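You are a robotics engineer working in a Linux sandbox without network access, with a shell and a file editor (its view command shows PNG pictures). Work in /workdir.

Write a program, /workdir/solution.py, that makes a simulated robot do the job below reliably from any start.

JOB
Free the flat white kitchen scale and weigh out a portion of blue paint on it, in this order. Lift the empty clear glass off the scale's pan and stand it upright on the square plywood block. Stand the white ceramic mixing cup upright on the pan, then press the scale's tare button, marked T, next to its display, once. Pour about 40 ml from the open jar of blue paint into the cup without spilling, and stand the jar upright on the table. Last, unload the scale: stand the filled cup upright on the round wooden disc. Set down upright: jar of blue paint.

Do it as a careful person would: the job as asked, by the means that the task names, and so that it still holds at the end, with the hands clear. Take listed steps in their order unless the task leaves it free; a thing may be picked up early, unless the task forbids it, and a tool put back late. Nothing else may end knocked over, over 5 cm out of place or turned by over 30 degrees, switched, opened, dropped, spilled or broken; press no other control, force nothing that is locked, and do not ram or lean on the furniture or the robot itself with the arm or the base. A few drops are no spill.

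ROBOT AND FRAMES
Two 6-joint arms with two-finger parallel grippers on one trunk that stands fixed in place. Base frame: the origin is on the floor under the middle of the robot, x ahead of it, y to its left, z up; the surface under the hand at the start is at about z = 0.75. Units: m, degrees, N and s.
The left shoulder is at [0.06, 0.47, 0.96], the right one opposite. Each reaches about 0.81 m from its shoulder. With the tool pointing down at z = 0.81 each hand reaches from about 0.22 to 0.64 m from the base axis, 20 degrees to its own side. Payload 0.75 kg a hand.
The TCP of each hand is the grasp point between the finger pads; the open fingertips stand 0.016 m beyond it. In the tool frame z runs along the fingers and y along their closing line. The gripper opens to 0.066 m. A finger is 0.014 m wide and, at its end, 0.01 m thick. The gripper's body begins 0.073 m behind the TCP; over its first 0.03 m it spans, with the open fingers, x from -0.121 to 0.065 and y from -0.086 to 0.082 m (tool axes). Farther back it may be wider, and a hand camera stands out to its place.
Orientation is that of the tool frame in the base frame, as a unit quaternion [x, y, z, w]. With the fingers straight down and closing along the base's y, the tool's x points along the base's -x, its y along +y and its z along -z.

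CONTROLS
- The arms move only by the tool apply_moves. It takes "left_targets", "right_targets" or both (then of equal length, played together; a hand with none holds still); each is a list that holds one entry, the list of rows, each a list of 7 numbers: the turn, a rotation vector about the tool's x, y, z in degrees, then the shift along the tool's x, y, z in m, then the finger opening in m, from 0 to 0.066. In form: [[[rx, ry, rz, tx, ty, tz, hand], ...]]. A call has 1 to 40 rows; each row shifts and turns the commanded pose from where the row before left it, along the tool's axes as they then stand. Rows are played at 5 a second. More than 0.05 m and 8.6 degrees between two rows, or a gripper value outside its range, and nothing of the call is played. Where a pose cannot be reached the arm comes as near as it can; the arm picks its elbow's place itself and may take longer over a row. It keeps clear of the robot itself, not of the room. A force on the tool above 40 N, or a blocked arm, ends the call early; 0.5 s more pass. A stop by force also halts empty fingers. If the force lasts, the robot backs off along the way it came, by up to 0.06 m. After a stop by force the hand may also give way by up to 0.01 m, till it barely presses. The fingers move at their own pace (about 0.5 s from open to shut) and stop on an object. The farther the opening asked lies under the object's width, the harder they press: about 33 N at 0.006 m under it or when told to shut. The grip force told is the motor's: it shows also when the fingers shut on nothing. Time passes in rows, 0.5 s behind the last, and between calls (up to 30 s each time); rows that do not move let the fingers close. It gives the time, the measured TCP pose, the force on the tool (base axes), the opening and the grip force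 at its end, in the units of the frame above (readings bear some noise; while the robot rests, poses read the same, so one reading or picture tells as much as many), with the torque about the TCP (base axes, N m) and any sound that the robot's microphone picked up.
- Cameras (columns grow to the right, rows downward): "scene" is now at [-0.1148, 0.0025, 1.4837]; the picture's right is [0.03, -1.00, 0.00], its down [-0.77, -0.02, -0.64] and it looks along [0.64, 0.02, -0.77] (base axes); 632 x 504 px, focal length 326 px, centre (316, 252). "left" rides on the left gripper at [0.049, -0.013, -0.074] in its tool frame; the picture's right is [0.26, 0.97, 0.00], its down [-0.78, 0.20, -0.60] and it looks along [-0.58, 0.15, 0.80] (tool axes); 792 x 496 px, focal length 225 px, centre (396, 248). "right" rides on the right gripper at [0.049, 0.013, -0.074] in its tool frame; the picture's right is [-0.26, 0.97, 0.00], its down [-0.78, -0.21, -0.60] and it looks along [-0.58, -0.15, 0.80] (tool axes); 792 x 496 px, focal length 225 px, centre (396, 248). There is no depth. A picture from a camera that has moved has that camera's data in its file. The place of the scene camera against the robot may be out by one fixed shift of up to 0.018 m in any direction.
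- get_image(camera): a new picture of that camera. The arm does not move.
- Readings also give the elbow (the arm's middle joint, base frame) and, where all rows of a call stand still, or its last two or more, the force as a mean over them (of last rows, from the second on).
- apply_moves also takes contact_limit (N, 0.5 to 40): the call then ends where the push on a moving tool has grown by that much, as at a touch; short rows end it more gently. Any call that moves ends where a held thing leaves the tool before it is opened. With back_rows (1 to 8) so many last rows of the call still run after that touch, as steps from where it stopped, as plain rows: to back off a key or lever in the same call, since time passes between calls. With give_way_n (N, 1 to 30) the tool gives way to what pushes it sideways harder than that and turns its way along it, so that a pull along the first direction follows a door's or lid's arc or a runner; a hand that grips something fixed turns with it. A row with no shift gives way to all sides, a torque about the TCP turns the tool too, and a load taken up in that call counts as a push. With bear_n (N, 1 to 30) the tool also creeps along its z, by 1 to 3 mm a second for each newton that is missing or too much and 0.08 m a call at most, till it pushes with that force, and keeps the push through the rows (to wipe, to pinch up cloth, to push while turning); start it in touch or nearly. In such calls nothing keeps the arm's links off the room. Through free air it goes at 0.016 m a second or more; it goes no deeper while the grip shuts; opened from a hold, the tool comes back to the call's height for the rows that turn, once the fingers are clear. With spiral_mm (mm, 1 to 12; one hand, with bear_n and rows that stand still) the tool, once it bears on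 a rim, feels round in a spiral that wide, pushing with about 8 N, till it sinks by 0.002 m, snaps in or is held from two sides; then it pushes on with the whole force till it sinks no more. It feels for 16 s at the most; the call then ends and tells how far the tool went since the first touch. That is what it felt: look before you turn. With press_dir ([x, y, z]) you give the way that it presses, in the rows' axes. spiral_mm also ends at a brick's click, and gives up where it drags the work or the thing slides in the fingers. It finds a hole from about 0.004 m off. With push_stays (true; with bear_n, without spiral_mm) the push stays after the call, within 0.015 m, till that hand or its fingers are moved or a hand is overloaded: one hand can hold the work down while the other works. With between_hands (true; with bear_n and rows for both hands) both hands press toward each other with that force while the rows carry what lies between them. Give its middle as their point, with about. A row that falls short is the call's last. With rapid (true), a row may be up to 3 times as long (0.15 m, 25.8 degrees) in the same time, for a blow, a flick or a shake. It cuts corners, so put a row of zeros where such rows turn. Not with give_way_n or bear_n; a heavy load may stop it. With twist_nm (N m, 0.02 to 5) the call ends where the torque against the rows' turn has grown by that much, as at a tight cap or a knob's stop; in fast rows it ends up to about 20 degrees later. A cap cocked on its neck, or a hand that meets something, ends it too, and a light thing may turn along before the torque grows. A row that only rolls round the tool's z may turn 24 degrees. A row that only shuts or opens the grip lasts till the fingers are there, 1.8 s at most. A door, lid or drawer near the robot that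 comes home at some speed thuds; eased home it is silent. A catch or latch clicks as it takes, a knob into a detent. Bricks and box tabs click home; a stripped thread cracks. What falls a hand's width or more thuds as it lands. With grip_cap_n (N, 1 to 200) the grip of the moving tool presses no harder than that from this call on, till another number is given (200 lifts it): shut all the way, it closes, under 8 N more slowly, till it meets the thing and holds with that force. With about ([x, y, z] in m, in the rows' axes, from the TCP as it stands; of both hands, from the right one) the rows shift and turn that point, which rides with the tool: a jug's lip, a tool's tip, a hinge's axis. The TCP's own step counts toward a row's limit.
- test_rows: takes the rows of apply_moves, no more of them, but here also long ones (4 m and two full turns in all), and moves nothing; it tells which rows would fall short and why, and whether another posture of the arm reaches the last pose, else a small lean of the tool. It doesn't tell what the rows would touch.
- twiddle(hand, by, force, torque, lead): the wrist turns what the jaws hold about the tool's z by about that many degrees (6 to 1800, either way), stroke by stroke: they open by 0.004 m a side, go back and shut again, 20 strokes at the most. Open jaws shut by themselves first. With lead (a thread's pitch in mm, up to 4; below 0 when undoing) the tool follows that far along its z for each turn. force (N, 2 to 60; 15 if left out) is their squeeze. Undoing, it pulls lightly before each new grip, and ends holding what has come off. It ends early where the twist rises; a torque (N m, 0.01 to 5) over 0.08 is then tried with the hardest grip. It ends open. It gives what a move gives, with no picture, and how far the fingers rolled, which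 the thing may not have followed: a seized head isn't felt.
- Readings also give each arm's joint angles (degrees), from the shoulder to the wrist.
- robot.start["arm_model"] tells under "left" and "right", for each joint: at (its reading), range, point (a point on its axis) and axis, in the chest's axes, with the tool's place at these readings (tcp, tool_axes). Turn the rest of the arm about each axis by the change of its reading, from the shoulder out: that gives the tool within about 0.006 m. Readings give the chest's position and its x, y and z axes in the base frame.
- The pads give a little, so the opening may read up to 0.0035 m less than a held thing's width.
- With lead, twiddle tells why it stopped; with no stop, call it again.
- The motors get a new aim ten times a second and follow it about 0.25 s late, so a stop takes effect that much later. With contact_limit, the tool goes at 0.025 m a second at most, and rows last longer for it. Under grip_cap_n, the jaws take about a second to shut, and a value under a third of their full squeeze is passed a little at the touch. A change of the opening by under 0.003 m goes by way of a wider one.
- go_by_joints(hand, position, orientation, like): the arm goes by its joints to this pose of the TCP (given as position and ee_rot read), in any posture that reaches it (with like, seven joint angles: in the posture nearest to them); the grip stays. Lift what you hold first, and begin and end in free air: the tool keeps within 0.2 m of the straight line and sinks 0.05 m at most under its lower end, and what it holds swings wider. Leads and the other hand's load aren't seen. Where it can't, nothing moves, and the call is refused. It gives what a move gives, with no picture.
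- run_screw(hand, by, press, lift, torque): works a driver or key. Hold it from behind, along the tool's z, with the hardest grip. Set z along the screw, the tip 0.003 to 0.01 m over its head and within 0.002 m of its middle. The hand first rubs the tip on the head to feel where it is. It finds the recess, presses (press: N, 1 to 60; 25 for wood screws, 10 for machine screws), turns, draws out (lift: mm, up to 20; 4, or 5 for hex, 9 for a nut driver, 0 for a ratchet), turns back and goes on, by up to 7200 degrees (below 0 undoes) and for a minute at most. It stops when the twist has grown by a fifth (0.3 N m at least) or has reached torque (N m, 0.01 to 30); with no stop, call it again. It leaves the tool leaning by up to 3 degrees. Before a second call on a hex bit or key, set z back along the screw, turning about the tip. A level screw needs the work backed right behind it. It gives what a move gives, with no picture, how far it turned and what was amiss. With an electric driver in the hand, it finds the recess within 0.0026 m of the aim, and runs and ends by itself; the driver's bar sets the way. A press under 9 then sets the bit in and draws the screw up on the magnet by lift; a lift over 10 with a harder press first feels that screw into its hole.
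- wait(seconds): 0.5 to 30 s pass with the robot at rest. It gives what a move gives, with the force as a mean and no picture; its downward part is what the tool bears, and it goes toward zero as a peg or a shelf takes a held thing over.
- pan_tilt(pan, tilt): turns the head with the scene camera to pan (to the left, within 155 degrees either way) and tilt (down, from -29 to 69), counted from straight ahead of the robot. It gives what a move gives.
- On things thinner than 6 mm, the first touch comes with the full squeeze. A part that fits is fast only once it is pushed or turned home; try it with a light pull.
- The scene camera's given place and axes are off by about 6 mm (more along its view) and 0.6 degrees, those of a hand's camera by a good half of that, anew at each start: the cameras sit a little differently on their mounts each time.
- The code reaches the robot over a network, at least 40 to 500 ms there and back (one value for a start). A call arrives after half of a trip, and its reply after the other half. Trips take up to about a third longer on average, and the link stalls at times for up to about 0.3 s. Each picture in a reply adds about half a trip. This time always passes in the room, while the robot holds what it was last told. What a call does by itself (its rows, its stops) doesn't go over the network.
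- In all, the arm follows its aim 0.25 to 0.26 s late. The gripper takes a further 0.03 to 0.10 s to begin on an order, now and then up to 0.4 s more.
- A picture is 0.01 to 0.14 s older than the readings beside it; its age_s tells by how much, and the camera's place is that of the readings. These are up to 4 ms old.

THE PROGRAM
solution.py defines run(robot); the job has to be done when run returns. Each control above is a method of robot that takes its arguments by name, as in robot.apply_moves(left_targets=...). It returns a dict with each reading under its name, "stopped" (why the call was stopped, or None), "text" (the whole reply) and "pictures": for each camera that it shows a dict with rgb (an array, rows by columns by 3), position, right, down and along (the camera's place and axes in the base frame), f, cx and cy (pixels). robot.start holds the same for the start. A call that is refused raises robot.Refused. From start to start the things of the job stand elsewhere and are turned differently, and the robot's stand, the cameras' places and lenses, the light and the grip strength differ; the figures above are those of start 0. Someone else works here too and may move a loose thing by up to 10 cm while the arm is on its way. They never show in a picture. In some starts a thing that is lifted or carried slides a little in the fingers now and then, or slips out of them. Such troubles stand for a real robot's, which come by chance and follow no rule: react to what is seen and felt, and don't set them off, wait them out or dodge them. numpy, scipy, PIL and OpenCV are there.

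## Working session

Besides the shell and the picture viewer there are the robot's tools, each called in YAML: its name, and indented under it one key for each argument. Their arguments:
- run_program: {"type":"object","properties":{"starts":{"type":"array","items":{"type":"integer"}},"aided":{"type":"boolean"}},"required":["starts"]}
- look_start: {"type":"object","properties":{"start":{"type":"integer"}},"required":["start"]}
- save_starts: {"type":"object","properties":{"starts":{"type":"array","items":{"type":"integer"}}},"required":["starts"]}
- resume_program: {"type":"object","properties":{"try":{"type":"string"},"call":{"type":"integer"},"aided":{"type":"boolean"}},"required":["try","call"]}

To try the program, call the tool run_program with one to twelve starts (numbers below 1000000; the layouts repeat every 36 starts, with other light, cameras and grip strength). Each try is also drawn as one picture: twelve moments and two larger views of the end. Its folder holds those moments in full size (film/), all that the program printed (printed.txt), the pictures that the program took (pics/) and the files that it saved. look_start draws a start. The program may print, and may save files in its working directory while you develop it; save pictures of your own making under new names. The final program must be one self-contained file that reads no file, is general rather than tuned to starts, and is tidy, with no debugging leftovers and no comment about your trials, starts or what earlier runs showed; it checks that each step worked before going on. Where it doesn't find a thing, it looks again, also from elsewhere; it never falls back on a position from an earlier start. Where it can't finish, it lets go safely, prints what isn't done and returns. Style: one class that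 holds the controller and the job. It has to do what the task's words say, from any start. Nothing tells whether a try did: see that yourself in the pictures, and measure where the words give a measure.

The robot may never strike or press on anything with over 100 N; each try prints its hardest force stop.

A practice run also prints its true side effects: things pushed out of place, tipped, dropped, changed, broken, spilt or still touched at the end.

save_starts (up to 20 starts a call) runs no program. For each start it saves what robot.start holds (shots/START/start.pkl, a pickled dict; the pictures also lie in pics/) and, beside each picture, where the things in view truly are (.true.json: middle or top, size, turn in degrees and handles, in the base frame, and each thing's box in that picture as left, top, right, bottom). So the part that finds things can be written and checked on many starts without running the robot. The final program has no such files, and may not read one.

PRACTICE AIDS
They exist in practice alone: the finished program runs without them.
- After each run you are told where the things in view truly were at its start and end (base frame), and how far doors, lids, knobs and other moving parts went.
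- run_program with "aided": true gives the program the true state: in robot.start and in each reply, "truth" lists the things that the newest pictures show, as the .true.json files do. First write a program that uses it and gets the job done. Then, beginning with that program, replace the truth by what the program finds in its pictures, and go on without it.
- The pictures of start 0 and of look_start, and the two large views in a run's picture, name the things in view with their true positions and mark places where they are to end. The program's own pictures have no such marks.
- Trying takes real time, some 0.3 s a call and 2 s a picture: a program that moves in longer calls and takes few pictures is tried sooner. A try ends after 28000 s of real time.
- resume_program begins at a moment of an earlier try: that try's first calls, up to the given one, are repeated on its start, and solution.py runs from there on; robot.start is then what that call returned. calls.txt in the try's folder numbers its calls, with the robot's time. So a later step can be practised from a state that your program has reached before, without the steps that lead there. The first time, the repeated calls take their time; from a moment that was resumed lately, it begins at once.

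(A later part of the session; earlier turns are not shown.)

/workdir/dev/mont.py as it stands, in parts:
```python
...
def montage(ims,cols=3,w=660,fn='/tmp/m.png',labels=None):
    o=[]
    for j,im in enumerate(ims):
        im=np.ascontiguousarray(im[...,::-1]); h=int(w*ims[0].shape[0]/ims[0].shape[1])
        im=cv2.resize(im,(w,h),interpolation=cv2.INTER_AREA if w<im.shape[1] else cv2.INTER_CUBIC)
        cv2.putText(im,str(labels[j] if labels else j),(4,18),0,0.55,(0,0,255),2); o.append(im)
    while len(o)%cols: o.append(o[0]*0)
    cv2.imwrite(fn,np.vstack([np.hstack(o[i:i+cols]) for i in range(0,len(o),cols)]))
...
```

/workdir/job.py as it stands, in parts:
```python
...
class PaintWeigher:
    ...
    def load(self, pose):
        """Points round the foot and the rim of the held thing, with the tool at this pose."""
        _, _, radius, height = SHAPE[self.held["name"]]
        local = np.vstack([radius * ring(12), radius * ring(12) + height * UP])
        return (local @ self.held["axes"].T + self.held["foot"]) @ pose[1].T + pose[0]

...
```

```bash
cd /workdir; cat job.py
```

```text
"""Frees the kitchen scale, tares it with the mixing cup and weighs out blue paint."""
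from itertools import product

import cv2
import numpy as np
from scipy.ndimage import gaussian_filter, map_coordinates
from scipy.spatial.transform import Rotation

PORTION_G = 40.0
TABLE = 0.75
UP = np.array([0.0, 0.0, 1.0])
OPEN = 0.066

# The arms: shoulders, link lengths, the elbow's built-in bend and the joint ranges that are used.
SHOULDER = {"left": np.array([0.06, 0.47, 0.96]), "right": np.array([0.06, -0.47, 0.96])}
UPPER_ARM, FOREARM, HAND, BEND = 0.3059, 0.300, 0.1997, 11.3
JOINT_MIN = np.array([-120.0, -40.0, 24.0, -105.0, 10.0, -160.0])
JOINT_MAX = np.array([120.0, 67.5, 156.0, 105.0, 120.0, 160.0])
DECK_EDGE, DECK_TOP = 0.17, 0.85

# Each thing as an upright prism: half sides of its core, rounding radius and height.
SHAPE = {
    "scale": (0.073, 0.098, 0.012, 0.018),
    "block": (0.050, 0.050, 0.0, 0.018),
    "disc": (0.0, 0.0, 0.050, 0.009),
    "jar": (0.0, 0.0, 0.0275, 0.062),
    "glass": (0.0, 0.0, 0.025, 0.058),
    "cup": (0.0, 0.0, 0.037, 0.053),
}
SUPPORTS = ("scale", "block", "disc")
MOUTH = {"jar": 0.0243, "glass": 0.0239, "cup": 0.0335}
# The scale's parts, from the middle of its foot.
PAN = np.array([0.0, 0.018, 0.018])
BUTTON = np.array([0.055, -0.086, 0.021])
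DISPLAY = np.array([0.0, -0.0862, 0.0185])
DISPLAY_HALF = (0.0298, 0.0117)

# How a thing is held: the TCP's height over its foot and distance from its axis, the wall's slope,
# the opening for the approach and the range of openings that mean a hold. The cup is wider than
# the gripper, so its wall is pinched.
GRIP = {
    "glass": dict(height=0.036, aside=0.0, slope=0.0, opening=OPEN, hold=(0.040, 0.054)),
    "jar": dict(height=0.038, aside=0.0, slope=0.0, opening=OPEN, hold=(0.047, 0.058)),
    "cup": dict(height=0.050, aside=0.0345, slope=9.0, opening=0.036, hold=(0.001, 0.010)),
}

# The display's glyphs, row by row, as ink from 0 to 9.
GLYPHS = {}


def turn(axis, degrees):
    """Rotation matrix about the x (0), y (1) or z (2) axis."""
    c, s = np.cos(np.radians(degrees)), np.sin(np.radians(degrees))
    i, j = (axis + 1) % 3, (axis + 2) % 3
    matrix = np.eye(3)
    matrix[i, i], matrix[i, j], matrix[j, i], matrix[j, j] = c, -s, s, c
    return matrix


def from_vector(degrees):
    return Rotation.from_rotvec(degrees, degrees=True).as_matrix()


def to_vector(matrix):
    return Rotation.from_matrix(matrix).as_rotvec(degrees=True)


def attitude(heading, lean, slope=0.0):
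    """Tool axes pointing down, leant forward along the heading and sloped to its left."""
    return turn(2, heading) @ turn(0, slope) @ turn(1, -lean) @ np.diag([-1.0, 1.0, -1.0])


def ring(count):
    angles = np.arange(count) * 2 * np.pi / count
    return np.stack([np.cos(angles), np.sin(angles), np.zeros(count)], axis=1)


def rectangle(half_x, half_y, count):
    """Points along a rectangle's sides, and the outward direction at each."""
    outward = np.repeat(ring(4), count, axis=0)
    along = np.tile(np.linspace(-0.8, 0.8, count), 4)[:, None] * np.cross(UP, outward)
    return (outward + along) * [half_x, half_y, 0.0], outward


def project(camera, points):
    local = (points - camera["position"]) @ camera["axes"]
    return local[..., :2] / np.maximum(local[..., 2:], 1e-3) * camera["f"] + camera["centre"]


def sample(image, pixels, order=1, outside=0.0):
    return map_coordinates(image, [pixels[..., 1] - 0.5, pixels[..., 0] - 0.5], order=order, cval=outside)


class PaintWeigher:
    """Controller and job.

    A Kalman filter holds the places of the things together with the errors of the cameras and of
    the joint readings; outlines matched in each picture update it. Poses are pairs of a position
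    and a rotation matrix, and are true poses unless they are called readings or commands.
    """

    def __init__(self, robot):
        self.robot = robot
        self.reply = robot.start
        self.command = {hand: self.reading(hand) for hand in SHOULDER}
        self.trim = {hand: np.zeros(3) for hand in SHOULDER}
        self.opening = dict.fromkeys(SHOULDER, OPEN)
        self.parked = dict.fromkeys(SHOULDER, False)
        self.mount = {hand: np.zeros(3) for hand in SHOULDER}
        self.floor = {}
        self.held = None
        self.spread = {name: [0.03, 0.03, 10.0] for name in SHAPE}
        self.spread["scene"] = [0.010] * 3 + [0.6] * 3
        for hand in SHOULDER:
            self.spread[hand + " joints"] = [1.2, 0.8, 0.8, 3.0, 3.0, 4.0]
            self.spread[hand + " camera"] = [0.0005] * 3 + [0.3] * 3
            self.spread[hand + " play"] = [0.0015] * 3 + [0.5] * 3
        ends = np.cumsum([len(spread) for spread in self.spread.values()])
        self.at = {key: slice(end - len(self.spread[key]), end) for key, end in zip(self.spread, ends)}
        self.state = np.zeros(ends[-1])
        self.covariance = np.diag(np.concatenate(list(self.spread.values())) ** 2)

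    # ---- Kinematics ----

    @staticmethod
    def joints(hand, pose):
        """Joint angles for a pose, elbow up; a pose too far away gives the stretched arm."""
        wrist = pose[0] - HAND * pose[1][:, 2] - SHOULDER[hand]
        span = min(np.linalg.norm(wrist), UPPER_ARM + FOREARM - 1e-6)
        waist = np.degrees(np.arctan2(wrist[1], wrist[0]))
        slant = np.degrees(np.arctan2(np.hypot(*wrist[:2]), wrist[2]))
        upper = slant - np.degrees(np.arccos((UPPER_ARM**2 + span**2 - FOREARM**2) / (2 * UPPER_ARM * span)))
        fore = slant + np.degrees(np.arccos((FOREARM**2 + span**2 - UPPER_ARM**2) / (2 * FOREARM * span)))
        m = (turn(2, waist) @ turn(1, fore)).T @ pose[1]
        twist = np.arctan2(m[1, 2], m[0, 2]), np.arccos(np.clip(m[2, 2], -1, 1)), np.arctan2(m[2, 1], -m[2, 0])
        return np.array([waist, upper - BEND, fore - upper + BEND, *np.degrees(twist)])

    @staticmethod
    def forward(hand, q):
        upper, fore = turn(2, q[0]) @ turn(1, q[1] + BEND), turn(2, q[0]) @ turn(1, q[1] + q[2])
        tool = fore @ turn(2, q[3]) @ turn(1, q[4]) @ turn(2, q[5])
        return SHOULDER[hand] + UPPER_ARM * upper[:, 2] + FOREARM * fore[:, 2] + HAND * tool[:, 2], tool

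    def reading(self, hand):
        return np.array(self.reply[hand + "_position"]), Rotation.from_quat(self.reply[hand + "_ee_rot"]).as_matrix()

    def corrected(self, hand, pose, state, sign=1):
        """The true pose for a reading, or with sign -1 the reading for a true pose."""
        q, play = self.joints(hand, pose), sign * state[self.at[hand + " play"]]
        position, axes = self.forward(hand, q + sign * state[self.at[hand + " joints"]])
        return pose[0] + position - self.forward(hand, q)[0] + play[:3], from_vector(play[3:]) @ axes

    def pose(self, hand):
        return self.corrected(hand, self.reading(hand), self.state)

    def leeway(self, hand, pose):
        """Degrees left to the nearest end of a joint's range; negative where the pose can't be taken."""
        q = self.joints(hand, pose) - self.state[self.at[hand + " joints"]]
        return min((q - JOINT_MIN).min(), (JOINT_MAX - q).min())

    @staticmethod
    def bearing(hand, point):
        return np.degrees(np.arctan2(point[1] - SHOULDER[hand][1], point[0] - SHOULDER[hand][0]))

    @staticmethod
    def between(start, end, fractions):
        twist = to_vector(end[1] @ start[1].T)
        return [(start[0] + t * (end[0] - start[0]), from_vector(t * twist) @ start[1]) for t in fractions]

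    # ---- The map ----

    def place(self, name, local=(0.0, 0.0, 0.0)):
        """Base coordinates of points given from the middle of a thing's foot."""
        x, y, yaw = self.state[self.at[name]]
        return np.asarray(local) @ turn(2, yaw).T + [x, y, self.floor[name]]

    def seat(self, support):
        """Where a thing is to stand on a support."""
        return self.place(support, PAN if support == "scale" else SHAPE[support][3] * UP)

    def margin(self, name, points):
        """Level distance of points from a thing's side, negative within it."""
        local = (points - self.place(name)) @ turn(2, self.state[self.at[name]][2])
        beyond = np.abs(local[..., :2]) - SHAPE[name][:2]
        return np.linalg.norm(np.maximum(beyond, 0), axis=-1) + np.minimum(beyond.max(axis=-1), 0) - SHAPE[name][2]

    def ground(self, points):
        """Height of the surface that a vessel would stand on at each point."""
        height = np.full(points.shape[:-1], TABLE)
        for name in SUPPORTS:
            if name in self.floor:
                height[self.margin(name, points) < 0] = TABLE + SHAPE[name][3]
        return height

    def loosen(self, key, kept=0.0):
        """Lets the filter forget a part of its state, all but the share that is kept."""
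        part = self.at[key]
        self.state[part] *= kept
        self.covariance[part] *= kept
        self.covariance[:, part] *= kept
        self.covariance[part, part] += (1 - kept**2) * np.diag(np.square(self.spread[key]))

    def enter(self, name, spot):
        """Puts a thing on the map anew at x, y and yaw."""
        self.loosen(name)
        self.state[self.at[name]] = spot
        self.floor[name] = TABLE if name in SUPPORTS else float(self.ground(np.array([spot]))[0])

    def clearance(self, points, ignore=()):
        """Least distance of points from the deck and from the things on the map."""
        gaps = [(points[..., 0] - DECK_EDGE, points[..., 2] - DECK_TOP)]
        gaps += [(self.margin(name, points), points[..., 2] - floor - SHAPE[name][3])
                 for name, floor in self.floor.items() if name not in ignore]
        return min((np.hypot(np.maximum(a, 0), np.maximum(b, 0)) + np.minimum(np.maximum(a, b), 0)).min()
                   for a, b in gaps)

    @staticmethod
    def gripper(pose, opening):
        """Points on the gripper's body and fingers."""
        body = np.stack(np.meshgrid(np.linspace(-0.121, 0.065, 10), np.linspace(-0.086, 0.086, 9), [-0.073, -0.103]), -1)
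        fingers = [(0.0, side * (opening / 2 + out), z) for side in (-1, 1)
                   for out, z in ((0.006, 0.016), (0.016, -0.005), (0.026, -0.025), (0.04, -0.045))]
        return np.vstack([body.reshape(-1, 3), fingers]) @ pose[1].T + pose[0]

    def load(self, pose):
        """Points round the foot and the rim of the held thing, with the tool at this pose."""
        _, _, radius, height = SHAPE[self.held["name"]]
        local = np.vstack([radius * ring(12), radius * ring(12) + height * UP])
        return (local @ self.held["axes"].T + self.held["foot"]) @ pose[1].T + pose[0]

    # ---- Seeing ----

    def view(self, name):
        """A new picture, with the channels in which outlines are sought."""
        picture = self.robot.get_image(camera=name)["pictures"][name]
        return self.prepare(name, picture)

    def prepare(self, name, picture):
        rgb = gaussian_filter(picture["rgb"].astype(np.float32), (0.6, 0.6, 0))
        log = np.log(rgb + 8)
        view = dict(name=name, rgb=rgb, f=picture["f"], centre=np.array([picture["cx"], picture["cy"]]),
                    position=np.array(picture["position"]),
                    axes=np.array([picture["right"], picture["down"], picture["along"]]).T,
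                    red=log[..., 0], blue=log[..., 2], wood=log[..., 2] - log[..., 0], line=log[..., 1])
        bright = rgb.max(axis=2)
        size = 5 if name == "scene" else 11
        dark = cv2.morphologyEx((bright < 0.4 * np.percentile(bright, 85)).astype(np.uint8), cv2.MORPH_OPEN,
                                np.ones((size, size), np.uint8))
        labels = cv2.connectedComponents(dark)[1]
        outer = np.concatenate([labels[0], labels[-1], labels[:, 0], labels[:, -1]])
        hidden = np.isin(labels, outer[outer > 0]).astype(np.uint8)
        hidden[[0, -1]] = hidden[:, [0, -1]] = 1
        if name in SHOULDER:
            view["reading"] = self.reading(name)
        if self.held and self.held["name"] != "glass":
            outline = project(self.camera(view, self.state), self.load(self.pose(self.held["hand"])))
            cv2.fillConvexPoly(hidden, cv2.convexHull(np.clip(outline, -5000, 5000).astype(np.int32)), 1)
        view["hidden"] = cv2.dilate(hidden, np.ones((size, size), np.uint8))
        return view

    def camera(self, view, state):
        """The camera of a picture, corrected by the errors in the state."""
        name, position, axes = view["name"], view["position"], view["axes"]
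        if name == "scene":
            error = state[self.at["scene"]]
            return dict(view, position=position + error[:3], axes=from_vector(error[3:]) @ axes)
        error = state[self.at[name + " camera"]]
        read, true = view["reading"], self.corrected(name, view["reading"], state)
        return dict(view, position=true[0] + true[1] @ (read[1].T @ (position - read[0]) + self.mount[name] + error[:3]),
                    axes=true[1] @ from_vector(error[3:]) @ read[1].T @ axes)

    @staticmethod
    def outlines(name):
        """A thing's outlines: points, outward directions, side height, channel and clear contrast."""
        half_x, half_y, radius, height = SHAPE[name]
        if name == "scale":
            sides, outward = rectangle(*DISPLAY_HALF, 8)
            return [(sides + DISPLAY, outward, 0.0, "red", 0.10),
                    (0.008 * ring(12) + BUTTON, ring(12), 0.003, "red", 0.25)]
        if name == "block":
            sides, outward = rectangle(half_x, half_y, 8)
            return [(sides + height * UP, outward, height, "wood", 0.12)]
        if name == "disc":
            return [(radius * ring(32) + height * UP, ring(32), height, "wood", 0.10)]
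        channel, contrast = {"jar": ("red", 0.20), "glass": ("line", 0.10), "cup": ("blue", 0.06)}[name]
        return [(MOUTH[name] * ring(32) + height * UP, ring(32), 0.0, channel, contrast)]

    @staticmethod
    def lay_out(camera, outline, feet, yaw):
        """An outline's silhouette for each foot: its points, their pixels and the outward normals there."""
        points, outward = outline[0] @ turn(2, yaw).T + feet[..., None, :], outline[1] @ turn(2, yaw).T
        points[..., 2] -= outline[2] * (((camera["position"] - points) * outward).sum(axis=-1) > 0)
        pixels = project(camera, points)
        tangent = project(camera, points + 1e-3 * np.cross(UP, outward)) - pixels
        normals = tangent[..., ::-1] * [-1, 1] / (np.linalg.norm(tangent, axis=-1, keepdims=True) + 1e-9)
        return points, pixels, normals

    @staticmethod
    def response(view, channel, pixels, normals, width=1.0):
        """How much darker the inside of an edge is than its outside, or a line than both its sides."""
        image = view[channel]
        if channel == "line":
            sides = [sample(image, pixels + side * (width + 1.5) * normals) for side in (-1, 1)]
            return np.minimum(*sides) - sample(image, pixels)
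        return sample(image, pixels + width * normals) - sample(image, pixels - width * normals)

    def match(self, camera, name, feet, yaw):
        """For each foot, how well the thing's outlines fit the picture there, up to 1."""
        scores = []
        for outline in self.outlines(name):
            _, pixels, normals = self.lay_out(camera, outline, feet, yaw)
            shown = sample(camera["hidden"], pixels, 0, 1) == 0
            strength = np.clip(self.response(camera, outline[3], pixels, normals, 1.3) / outline[4], -0.5, 1.2)
            scores.append((strength * shown).sum(axis=-1) / np.maximum(shown.sum(axis=-1), 0.7 * shown.shape[-1]))
        return np.mean(scores, axis=0) / 1.2

    def track(self, camera, name, gate):
        """The best fit of a thing near its place on the map: score, and x, y and yaw."""
        foot, yaw = self.place(name), self.state[self.at[name]][2]
        depth = (foot + SHAPE[name][3] * UP - camera["position"]) @ camera["axes"][:, 2]
        if depth < 0.04:
            return 0.0, None
        step = max(1.2 * depth / camera["f"], 0.001)
        offsets = np.arange(-gate, gate + step, step)
        feet = foot + np.stack(np.meshgrid(offsets, offsets, [0.0]), -1).reshape(-1, 3)
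        swings = np.arange(-2, 3) * gate * 90 if name in ("scale", "block") else [0.0]
        pivot = DISPLAY * [1, 1, 0] if name == "scale" else np.zeros(3)
        best = (0.0, None)
        for swing in swings:
            turned = feet + (turn(2, yaw) - turn(2, yaw + swing)) @ pivot
            scores = self.match(camera, name, turned, yaw + swing)
            if scores.max() > best[0]:
                best = (scores.max(), np.r_[turned[scores.argmax(), :2], yaw + swing])
        return best

    def likely(self, camera, name, feet):
        """Which feet show the thing's colours; for the scale they stand for its button's foot."""
        rgb = camera["rgb"]
        table = project(camera, feet[::37])
        white = np.array([np.percentile(sample(rgb[..., c], table), 85) for c in range(3)])
        red, _, blue = np.moveaxis(rgb / white, 2, 0)
        wood, paint = red > 1.2 * blue, (blue > 1.7 * red) & (red < 0.45)
        grey = (blue > 0.3) & (blue < 0.9) & ~wood & ~paint

        def share(mask, radius, height):
            points = feet[:, None] + radius * np.vstack([0.8 * ring(8), 0.35 * ring(4)]) + height * UP
            return sample(mask.astype(np.float32), project(camera, points), 0).mean(axis=1)

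        height = SHAPE[name][3]
        if name == "scale":
            return (share(red < 0.7, 0.006, BUTTON[2]) > 0.4) & (share(red > 0.7, 0.045, height) > 0.55)
        if name in SUPPORTS:
            return share(wood, 0.055, height) > 0.5
        if name == "glass":
            return share(paint | (blue < 0.3), MOUTH[name], height) < 0.3
        painted, plain = share(paint, MOUTH[name], height), share(grey, MOUTH[name], height)
        if name == "jar":
            return (painted > 0.05) & (plain > 0.05)
        return (plain > 0.25) & (painted + plain > 0.45) & (share(blue < 0.3, MOUTH[name], height) < 0.2)

    def search(self, camera, name):
        """The best fit of a thing anywhere in the work area: score, and x, y and yaw."""
        grid = np.meshgrid(np.arange(0.16, 0.82, 0.003), np.arange(-0.42, 0.60, 0.003), [TABLE])
        feet = np.stack(grid, -1).reshape(-1, 3)
        if name not in SUPPORTS:
            feet[:, 2] = self.ground(feet)
        feet = feet[self.likely(camera, name, feet)]
        if name not in SUPPORTS:
            for other in self.floor:
                if other != name and other not in SUPPORTS:
                    feet = feet[self.margin(other, feet) > 0.5 * SHAPE[name][2]]
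        pivot = BUTTON * [1, 1, 0] if name == "scale" else np.zeros(3)
        best = (0.0, None)
        for yaw in {"scale": range(-180, 180, 3), "block": range(0, 90, 5)}.get(name, [0]) if len(feet) else []:
            turned = feet - turn(2, yaw) @ pivot
            scores = self.match(camera, name, turned, yaw)
            if scores.max() > best[0]:
                best = (scores.max(), np.r_[turned[scores.argmax(), :2], yaw])
        return best

    def measure(self, camera, name, spot, reach):
        """Edge points of a thing within some pixels of its outlines at x, y and yaw."""
        foot, offsets, found = np.array([*spot[:2], self.floor[name]]), np.arange(-reach, reach + 0.1, 0.2), []
        for outline in self.outlines(name):
            points, pixels, normals = self.lay_out(camera, outline, foot, spot[2])
            line = pixels[:, None] + offsets[:, None] * normals[:, None]
            strength = self.response(camera, outline[3], line, normals[:, None])
            peak = strength.argmax(axis=1)
            pixels = line[np.arange(len(line)), peak]
            good = (strength.max(axis=1) > 0.4 * outline[4]) & (peak > 0) & (peak < len(offsets) - 1)
            good &= sample(camera["hidden"], pixels, 0, 1) == 0
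            roughness = 0.002 if name == "cup" else 0.0007
            noise = np.hypot(0.8, roughness * camera["f"] / np.linalg.norm(points - camera["position"], axis=1))
            found.append(np.c_[(points - foot) @ turn(2, spot[2]), pixels, normals / noise[:, None]][good])
        return np.vstack(found)

    def fuse(self, view, spots, state):
        """State and covariance after a picture. A thing that disagrees with the rest counts as moved."""
        keys = ["scene"] if view["name"] == "scene" else [view["name"] + s for s in (" joints", " camera", " play")]
        active = np.r_[tuple(self.at[key] for key in keys + list(spots))]
        nudge = 1e-3 * np.concatenate(list(self.spread.values()))
        moved, state = dict.fromkeys(spots, 0.006), state.copy()
        for step, reach in enumerate((4.0, 4.0, 3.0, 2.0, 2.0, 2.0)):
            if step != 1:
                camera = self.camera(view, state)
                edges = {name: self.measure(camera, name, spot if step == 0 else state[self.at[name]], reach)
                         for name, spot in spots.items()}

            def misfit(x):
                camera, parts = self.camera(view, x), []
                for name, edge in edges.items():
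                    spot = x[self.at[name]]
                    points = edge[:, :3] @ turn(2, spot[2]).T + [*spot[:2], self.floor[name]]
                    parts.append(((project(camera, points) - edge[:, 3:5]) * edge[:, 5:]).sum(axis=1))
                return np.concatenate(parts)

            residual = misfit(state)
            jacobian = np.zeros((len(residual), len(state)))
            for i in active:
                jacobian[:, i] = (misfit(state + nudge * (np.arange(len(state)) == i)) - residual) / nudge[i]
            drift = np.zeros(len(state))
            for name in spots:
                drift[self.at[name]] = (moved[name] * np.array([1, 1, 500])) ** 2
            prior = np.linalg.inv(self.covariance + np.diag(drift))
            weights = np.ones(len(residual))
            for _ in range(4):
                covariance = np.linalg.inv(prior + (jacobian.T * weights) @ jacobian)
                change = covariance @ (prior @ (self.state - state) - (jacobian.T * weights) @ residual)
                weights = 1 / (1 + (2 * (residual + jacobian @ change)) ** 2)
            state += change
            shift = drift * (prior @ (state - self.state))
            moved = {name: np.hypot(0.0005, np.linalg.norm(shift[self.at[name]] / [1, 1, 500])) for name in spots}
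        return state, covariance

    def look(self, name, gate=0.018):
        """Updates the map from a new picture; returns the view, with the names of the things seen."""
        return self.digest(self.view(name), gate)

    def digest(self, view, gate):
        state, covariance = self.state, self.covariance
        for _ in range(1 if gate < 0.03 else 2):
            camera = self.camera(view, state)
            fits = {thing: self.track(camera, thing, gate) for thing in self.floor}
            spots = {thing: spot for thing, (score, spot) in fits.items() if score > 0.5}
            if spots:
                state, covariance = self.fuse(view, spots, state)
            gate = 0.018
        self.state, self.covariance = state, covariance
        view["seen"] = set(spots)
        return view

    def scan(self, wanted):
        """Looks with the head, all over the table for wanted things that have left their places."""
        view = self.look("scene")
        camera, spots = self.camera(view, self.state), {}
        for name in SHAPE:
            if name in wanted and name not in view["seen"]:
                score, spot = self.search(camera, name)
                if score > 0.55:
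                    self.enter(name, spot)
                    spots[name] = spot
        if spots:
            self.state, self.covariance = self.fuse(view, spots, self.state)
        view["seen"] |= set(spots)
        self.overview = view
        return view["seen"]

    def fit_mount(self, hand, view):
        """Finds the hand camera's true place on the gripper from the outlines of the open fingertips."""
        position, axes = view["reading"]
        camera = dict(view, position=axes.T @ (view["position"] - position), axes=axes.T @ view["axes"])
        corners = np.array([[0.011, 0.0087, 0.002], [0.009, 0.0, 0.016], [-0.0014, 0.0, 0.016], [-0.0034, 0.0, 0.002]])
        corners[:, 1] += self.reply[hand + "_width"] / 2
        along = np.repeat(np.diff(corners, axis=0), 6, axis=0)
        points = np.repeat(corners[:3], 6, axis=0) + np.tile(np.linspace(0.2, 0.8, 6), 3)[:, None] * along
        points, along = np.vstack([points, points * [1, -1, 1]]), np.vstack([along, along * [-1, 1, -1]])
        camera["bright"] = view["rgb"].max(axis=2)
        shifts = 0.001 * np.array(list(product(range(-10, 11), repeat=3)))
        shift = np.zeros(3)
        for width, scale in ((2.0, 1.0), (1.0, 0.12)):
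            trials = shift + scale * shifts
            pixels = project(camera, points - trials[:, None])
            tangent = project(camera, points - shift + 1e-3 * along) - project(camera, points - shift)
            normals = tangent[:, ::-1] * [-1, 1] / np.linalg.norm(tangent, axis=1, keepdims=True)
            shift = trials[self.response(camera, "bright", pixels, normals, width).sum(axis=1).argmax()]
        self.mount[hand] = shift
```

```bash
cd /workdir; cat dev/base.py dev/t_scene.py dev/mont.py dev/aid.py dev/rect.py; cat solution.py; cat shots/0/pics/*scene*.true.json | head -120
```

```text
import numpy as np, pickle, os
from scipy.spatial.transform import Rotation as Rot
SH={'left':np.array([0.06,0.47,0.96]),'right':np.array([0.06,-0.47,0.96])}
def Rz(a): return Rot.from_euler('z',a,degrees=True).as_matrix()
def Ry(a): return Rot.from_euler('y',a,degrees=True).as_matrix()
def Rx(a): return Rot.from_euler('x',a,degrees=True).as_matrix()
DOWN=np.diag([-1.,1,-1])
def att(head,lean=0,side=0): return Rz(head)@Rx(side)@Ry(-lean)@DOWN
def radial(h,p): d=np.array(p[:2])-SH[h][:2]; return np.degrees(np.arctan2(d[1],d[0]))
class Logger:
    def __init__(s,robot): s.r=robot; s.log=[('start',{},robot.start)]; s.start=robot.start; s.Refused=robot.Refused
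    def __getattr__(s,n):
        f=getattr(s.r,n)
        def g(**k):
            r=f(**k); s.log.append((n,k,r)); return r
        return g
    def note(s,tag,**k): s.log.append(('note',dict(tag=tag,**k),{}))
    def save(s): pickle.dump(s.log,open('log.pkl','wb'))
class Dev:
    def __init__(s,robot):
        s.r=Logger(robot); s.st=robot.start
        s.cmd={h:s.pose(h) for h in SH}; s.w={h:0.066 for h in SH}
        s.T={}; s.upd(robot.start)
    def upd(s,r):
        if 'left_position' in r: s.st=r
        for t in r.get('truth',[]): s.T[t['name']]=t
        return r
    def c(s,n): t=s.T[n]; return np.array(t.get('centre',t.get('top')))
    def pose(s,h): return np.array(s.st[h+'_position']),Rot.from_quat(s.st[h+'_ee_rot']).as_matrix()
    def rows(s,h,pts,step,turn):
        p,R=s.cmd[h]; rows=[]
        for p1,R1 in pts:
            p1=np.array(p1,float); rv=Rot.from_matrix(R.T@R1).as_rotvec()
            n=max(1,int(np.ceil(max(np.linalg.norm(p1-p)/step,np.degrees(np.linalg.norm(rv))/turn))))
            for i in range(n):
                Ri=R@Rot.from_rotvec(rv*i/n).as_matrix()
                rows.append([*np.degrees(rv/n),*(Ri.T@(p1-p)/n),s.w[h]])
            p,R=p1,R1
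        s.cmd[h]=(p,R); return [[float(x) for x in r] for r in rows]
    def go(s,h,*pts,step=0.03,turn=7,hold=0,**kw):
        rows=s.rows(h,pts,step,turn)+[[0]*6+[s.w[h]]]*hold
        for i in range(0,len(rows),40):
            r=s.upd(s.r.apply_moves(**{h+'_targets':[rows[i:i+40]]},**kw))
            if r['stopped'] or 'out of reach' in r['text']: print('STOPPED',r['stopped'],[v for k,v in r.items() if 'reach' in k]); s.cmd[h]=s.pose(h); break
        s.r.note('cmd',hand=h,cmd=s.cmd[h])
        return r
    def err(s,h,p=None,R=None):
        pm,Rm=s.pose(h)
        if p is None: p,R=s.cmd[h]
        return np.round((pm-p)*1000,1),np.round(np.degrees(Rot.from_matrix(Rm@R.T).as_rotvec()),1)
    def settle(s,h,p,R,n=2):
        for i in range(n):
            pm,Rm=s.pose(h); pc,Rc=s.cmd[h]
            if np.linalg.norm(pm-p)<0.0015: break
            s.go(h,(pc+0.8*(p-pm),Rc),hold=1)
    def grip(s,h,w,**kw):
        s.w[h]=w; r=s.upd(s.r.apply_moves(**{h+'_targets':[[[0]*6+[w]]*2]},**kw)); return r
    def pic(s,c,tag=''):
        r=s.upd(s.r.get_image(camera=c)); s.r.note('pic',cam=c,name=tag,st={k:v for k,v in s.st.items() if k not in('pictures','arm_model')},T=dict(s.T)); return r['pictures'][c]
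import sys,time; sys.path[:0]=['/workdir','/workdir/dev']
import job,pickle,json,numpy as np
from job import *
NM={'scale':'kitchen scale','block':'plywood block','disc':'wooden disc','jar':'jar of blue paint','glass':'spare rinse glass','cup':'mixing cup'}
class Fake:
    def __init__(s,d): s.start=d
    def get_image(s,camera): return s.start
if __name__=='__main__':
  for s in eval(sys.argv[1]):
    d=pickle.load(open(f'/workdir/shots/{s}/start.pkl','rb')); T={t['name']:t for c in('left','right','scene') for t in json.load(open(f'/workdir/shots/{s}/pics/000_{c}.true.json'))['things']}
    j=PaintWeigher(Fake(d)); t0=time.time(); sc={}
    o=j.search
    def srch(c,n): r=o(c,n); sc[n]=r[0]; return r
    j.search=srch; seen=j.scan(SHAPE); t1=time.time()
    err=lambda n:np.linalg.norm(j.place(n)[:2]-T[NM[n]]['centre'][:2])*1000 if n in j.floor else -1
    a=' '.join(f"{n[0]}{sc[n]:.2f}/{err(n):.0f}" for n in SHAPE); b=''
    for h in SHOULDER:
        v=j.view(h); j.fit_mount(h,v); v=j.digest(v,0.045); b+=f" |{''.join(sorted(n[0] for n in v['seen']))} m{np.round(j.mount[h]*1000).astype(int)} q{np.round(j.state[j.at[h+' joints']][3:]).astype(int)}"
    print(s,a,b,' '.join(f'{err(n):.0f}' for n in SHAPE),f'{t1-t0:.1f}s {time.time()-t1:.1f}s')
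import pickle,sys,numpy as np,cv2
def pics(run):
    L=pickle.load(open(f'/workdir/runs/{run}/log.pkl','rb')); out=[]
    for i,(n,k,r) in enumerate(L):
        if n=='get_image': out.append((k['camera'],r['pictures'][k['camera']],L[i+1][1] if i+1<len(L) and L[i+1][0]=='note' else {}))
    return out
def montage(ims,cols=3,w=660,fn='/tmp/m.png',labels=None):
    o=[]
    for j,im in enumerate(ims):
        im=np.ascontiguousarray(im[...,::-1]); h=int(w*ims[0].shape[0]/ims[0].shape[1])
        im=cv2.resize(im,(w,h),interpolation=cv2.INTER_AREA if w<im.shape[1] else cv2.INTER_CUBIC)
        cv2.putText(im,str(labels[j] if labels else j),(4,18),0,0.55,(0,0,255),2); o.append(im)
    while len(o)%cols: o.append(o[0]*0)
    cv2.imwrite(fn,np.vstack([np.hstack(o[i:i+cols]) for i in range(0,len(o),cols)]))
if __name__=='__main__':
    P=pics(sys.argv[1]); idx=eval(sys.argv[2]) if len(sys.argv)>2 else range(len(P))
    idx=[i for i in idx if i<len(P)]
    montage([P[i][1]['rgb'] for i in idx],int(sys.argv[3]) if len(sys.argv)>3 else 3,int(sys.argv[4]) if len(sys.argv)>4 else 560,labels=[f"{i} {P[i][0]} {P[i][2].get('name','')}" for i in idx])
from kin import *
import fit0
class Aid(Dev):
    def __init__(s,r):
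        super().__init__(r); s.dp={h:np.zeros(3) for h in SH}; s.dR={h:np.eye(3) for h in SH}; s.f=open('mylog.txt','w')
    def say(s,*a): print(*a,file=s.f,flush=True)
    def look(s,h,tag=''):
        pic=s.pic(h,tag); f=fit0.fit(pic,s.T)
        if f is None or len(f[1])<3: s.say('no fit',tag); return
        x=f[0]; p,R=s.pose(h); Q=Rot.from_rotvec(x[3:]).as_matrix()
        s.dp[h]=x[:3]+Q@(p-pic['position'])-(p-pic['position']); s.dR[h]=R.T@Q@R
        s.say('look',tag,[o[0] for o in f[1]],np.round(s.dp[h]*1000,1),np.round(np.degrees(R.T@x[3:]),1))
    def rd(s,h,p,R): return np.array(p)-s.dp[h],R@s.dR[h].T
    def to(s,h,p,R,n=0,**k):
        p,R=s.rd(h,p,R); s.go(h,(p,R),**k)
        for i in range(n):
            pm,Rm=s.pose(h); pc,Rc=s.cmd[h]
            if np.linalg.norm(pm-p)<0.0015: break
            s.go(h,(pc+(p-pm),R@Rm.T@Rc),hold=1)
        s.say('to',h,np.round(p,3),*s.err(h,p,R),s.st[h+'_ft_force'],s.st[h+'_width'])
    def by(s,h,d,**k):
        p,R=s.cmd[h]; r=s.go(h,(p+d,R),**k); s.say('by',d,s.st[h+'_position'],*s.err(h),s.st[h+'_ft_force'],s.st[h+'_width'],r['stopped']); return r
import sys; sys.path.insert(0,'/workdir/dev')
from mont import *
from base import *
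def proj(pic,P):
    q=(np.asarray(P)-pic['position'])@np.array([pic['right'],pic['down'],pic['along']]).T
    return q[...,:2]/q[...,2:]*pic['f']+[pic['cx'],pic['cy']]
def ortho(pic,c,z,half,res):
    a=np.arange(-half,half,res); X,Y=np.meshgrid(-a,-a,indexing='ij')
    uv=proj(pic,np.stack([c[0]+X,c[1]+Y,X*0+z],-1)).astype(np.float32)
    return cv2.remap(pic['rgb'],uv[...,0]-.5,uv[...,1]-.5,cv2.INTER_CUBIC)
if __name__=='__main__':
    P=pics('005_start16'); ims=[]
    for i in [0,1,2,3,5,6,21,22,27]:
        im=ortho(P[i][1],[0.4,0.1],0.768,0.14,0.0005)
        cv2.rectangle(im,(60,110),(500,450),(255,0,0),1); cv2.circle(im,(280+172,280-110),3,(255,0,0),-1)
        ims.append(im)
    montage(ims,3,500)
import sys; sys.path.insert(0,'/workdir/dev')
from aid import *
Z=np.array([0,0,1.])
def run(robot):
    robot.start=robot.wait(seconds=0.5)
    d=Aid(robot); L='left'
    S=np.array([0.4,0.15,0.759]); J=np.array([0.385,-0.004,0.781]); C=np.array([0.411,0.188,0.794])
    jar=lambda:d.say(d.T['jar of blue paint'],d.T['mixing cup'])
    try:
        d.pic('scene'); d.pic('right')
        R=att(-35,45); g=J+[0,0,0.004]
        d.to(L,g+0.12*Z-0.03*R[:,2],R); d.look(L,'jar')
        d.to(L,g+0.05*Z,R,3); d.pic(L,'jar2'); d.to(L,g,R,2,step=0.01); d.pic(L,'around'); d.grip(L,0.0); d.pic(L,'shut'); jar()
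        d.by(L,0.12*Z,step=0.015); d.pic(L,'lifted'); jar()
        hd=0; f=Rz(hd)@[1,0,0]
        def pose(t):
            Q=Rz(hd)@Ry(t); h=0.010+min(0.062*np.cos(np.radians(t)),0.025/np.tan(np.radians(max(t,1))))+0.003
            lip=np.r_[C[:2],0.821+h]-0.012*f
            return lip-Q@[0.025,0,0.027],att(hd,45-t)
        d.to(L,*pose(0),2); d.pic(L,'over cup'); jar()
        d.go('right',([0.37,-0.04,0.93],att(70,10))); d.pic('right','watch')
        d.to(L,*pose(15)); d.to(L,*pose(30),2)
        for t in range(33,82,3):
            d.to(L,*pose(t),1,turn=1.5); d.upd(d.r.wait(seconds=1)); d.say(t,d.st['time_s'],d.T['jar of blue paint']['tilt'],d.T['jar of blue paint']['centre']); d.pic('right',str(t))
            if t in(51,63): d.pic(L,str(t)); d.pic('scene',str(t))
        d.upd(d.r.wait(seconds=4)); d.pic('right','late'); jar()
        for t in (60,45,30,15,0): d.to(L,*pose(t))
        d.pic('right','back'); d.pic('scene'); d.say(d.st['text'])
    finally: d.r.save()
{"time_s": 0.0, "things": [{"name": "spare rinse glass", "centre": [0.45, 0.118, 0.797], "size": [0.05, 0.049, 0.058], "yaw": -90.0, "tilt": 0, "foot_top_z": [0.768, 0.826], "box": [268, 241, 288, 268]}, {"name": "plywood block", "centre": [0.265, -0.182, 0.759], "size": [0.1, 0.1, 0.018], "yaw": 139.0, "tilt": 0, "foot_top_z": [0.75, 0.768], "box": [368, 300, 427, 348]}, {"name": "mixing cup", "centre": [0.434, 0.35, 0.776], "size": [0.074, 0.072, 0.053], "yaw": 161.0, "tilt": 0, "foot_top_z": [0.75, 0.803], "box": [177, 247, 207, 277]}, {"name": "kitchen scale pan", "top": [0.45, 0.118, 0.768], "size": [0.146, 0.14], "yaw": 0.0}, {"name": "kitchen scale tare button", "centre": [0.505, 0.014, 0.769], "handles": [[0.505, 0.014, 0.771]], "moves": "slides", "axis": [0.0, 0.0, -1.0], "now": -0.0, "shut_open":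 [0.0, 0.002]}, {"name": "jar of blue paint", "centre": [0.471, -0.114, 0.781], "size": [0.055, 0.055, 0.062], "yaw": 171.0, "tilt": 0, "foot_top_z": [0.75, 0.812], "box": [353, 240, 375, 269]}, {"name": "white table", "top": [0.669, -0.462, 0.75], "size": [1.789, 0.874], "yaw": -90.0}, {"name": "wooden disc", "centre": [0.627, 0.179, 0.754], "size": [0.1, 0.1, 0.009], "yaw": 122.0, "tilt": 0, "foot_top_z": [0.75, 0.759], "box": [250, 209, 282, 233]}, {"name": "kitchen scale", "centre": [0.45, 0.1, 0.759], "size": [0.17, 0.22, 0.018], "yaw": 0.0, "tilt": 0, "foot_top_z": [0.75, 0.768], "box": [243, 240, 326, 290]}, {"name": "black turntable", "centre": [0.736, -0.182, 0.813], "moves": "turns", "axis": [0.0, 0.0, 1.0], "pivot": [0.736, -0.182, 0.81], "now": -0.0, "shut_open": [0.0, 360.0], "box": [360, 173, 385, 193]}]}
```

View /workdir/start0/pics/000_scene.png

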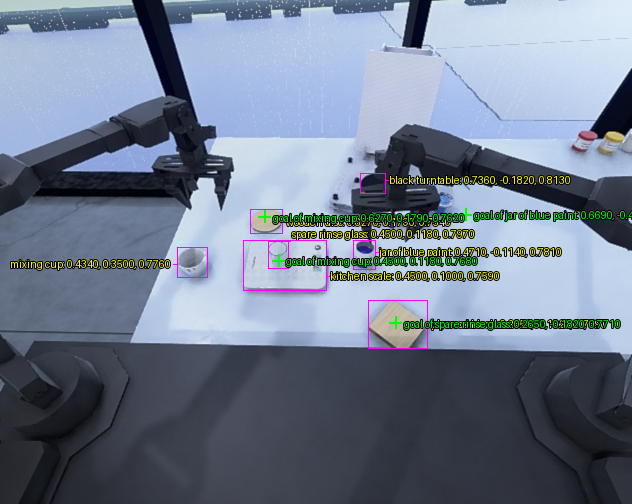

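```bash
cd /workdir; cat > /tmp/m1.py <<'E'
import sys; sys.path.insert(0,'/workdir/dev')
from mont import *
S=eval(sys.argv[1])
ims=[pickle.load(open(f'/workdir/shots/{s}/start.pkl','rb'))['pictures']['scene']['rgb'][130:370,110:560] for s in S]
montage(ims,2,900,labels=S)
E
python3 /tmp/m1.py "[1,4,5,6,10,11]"
```

```text
(no output)
```

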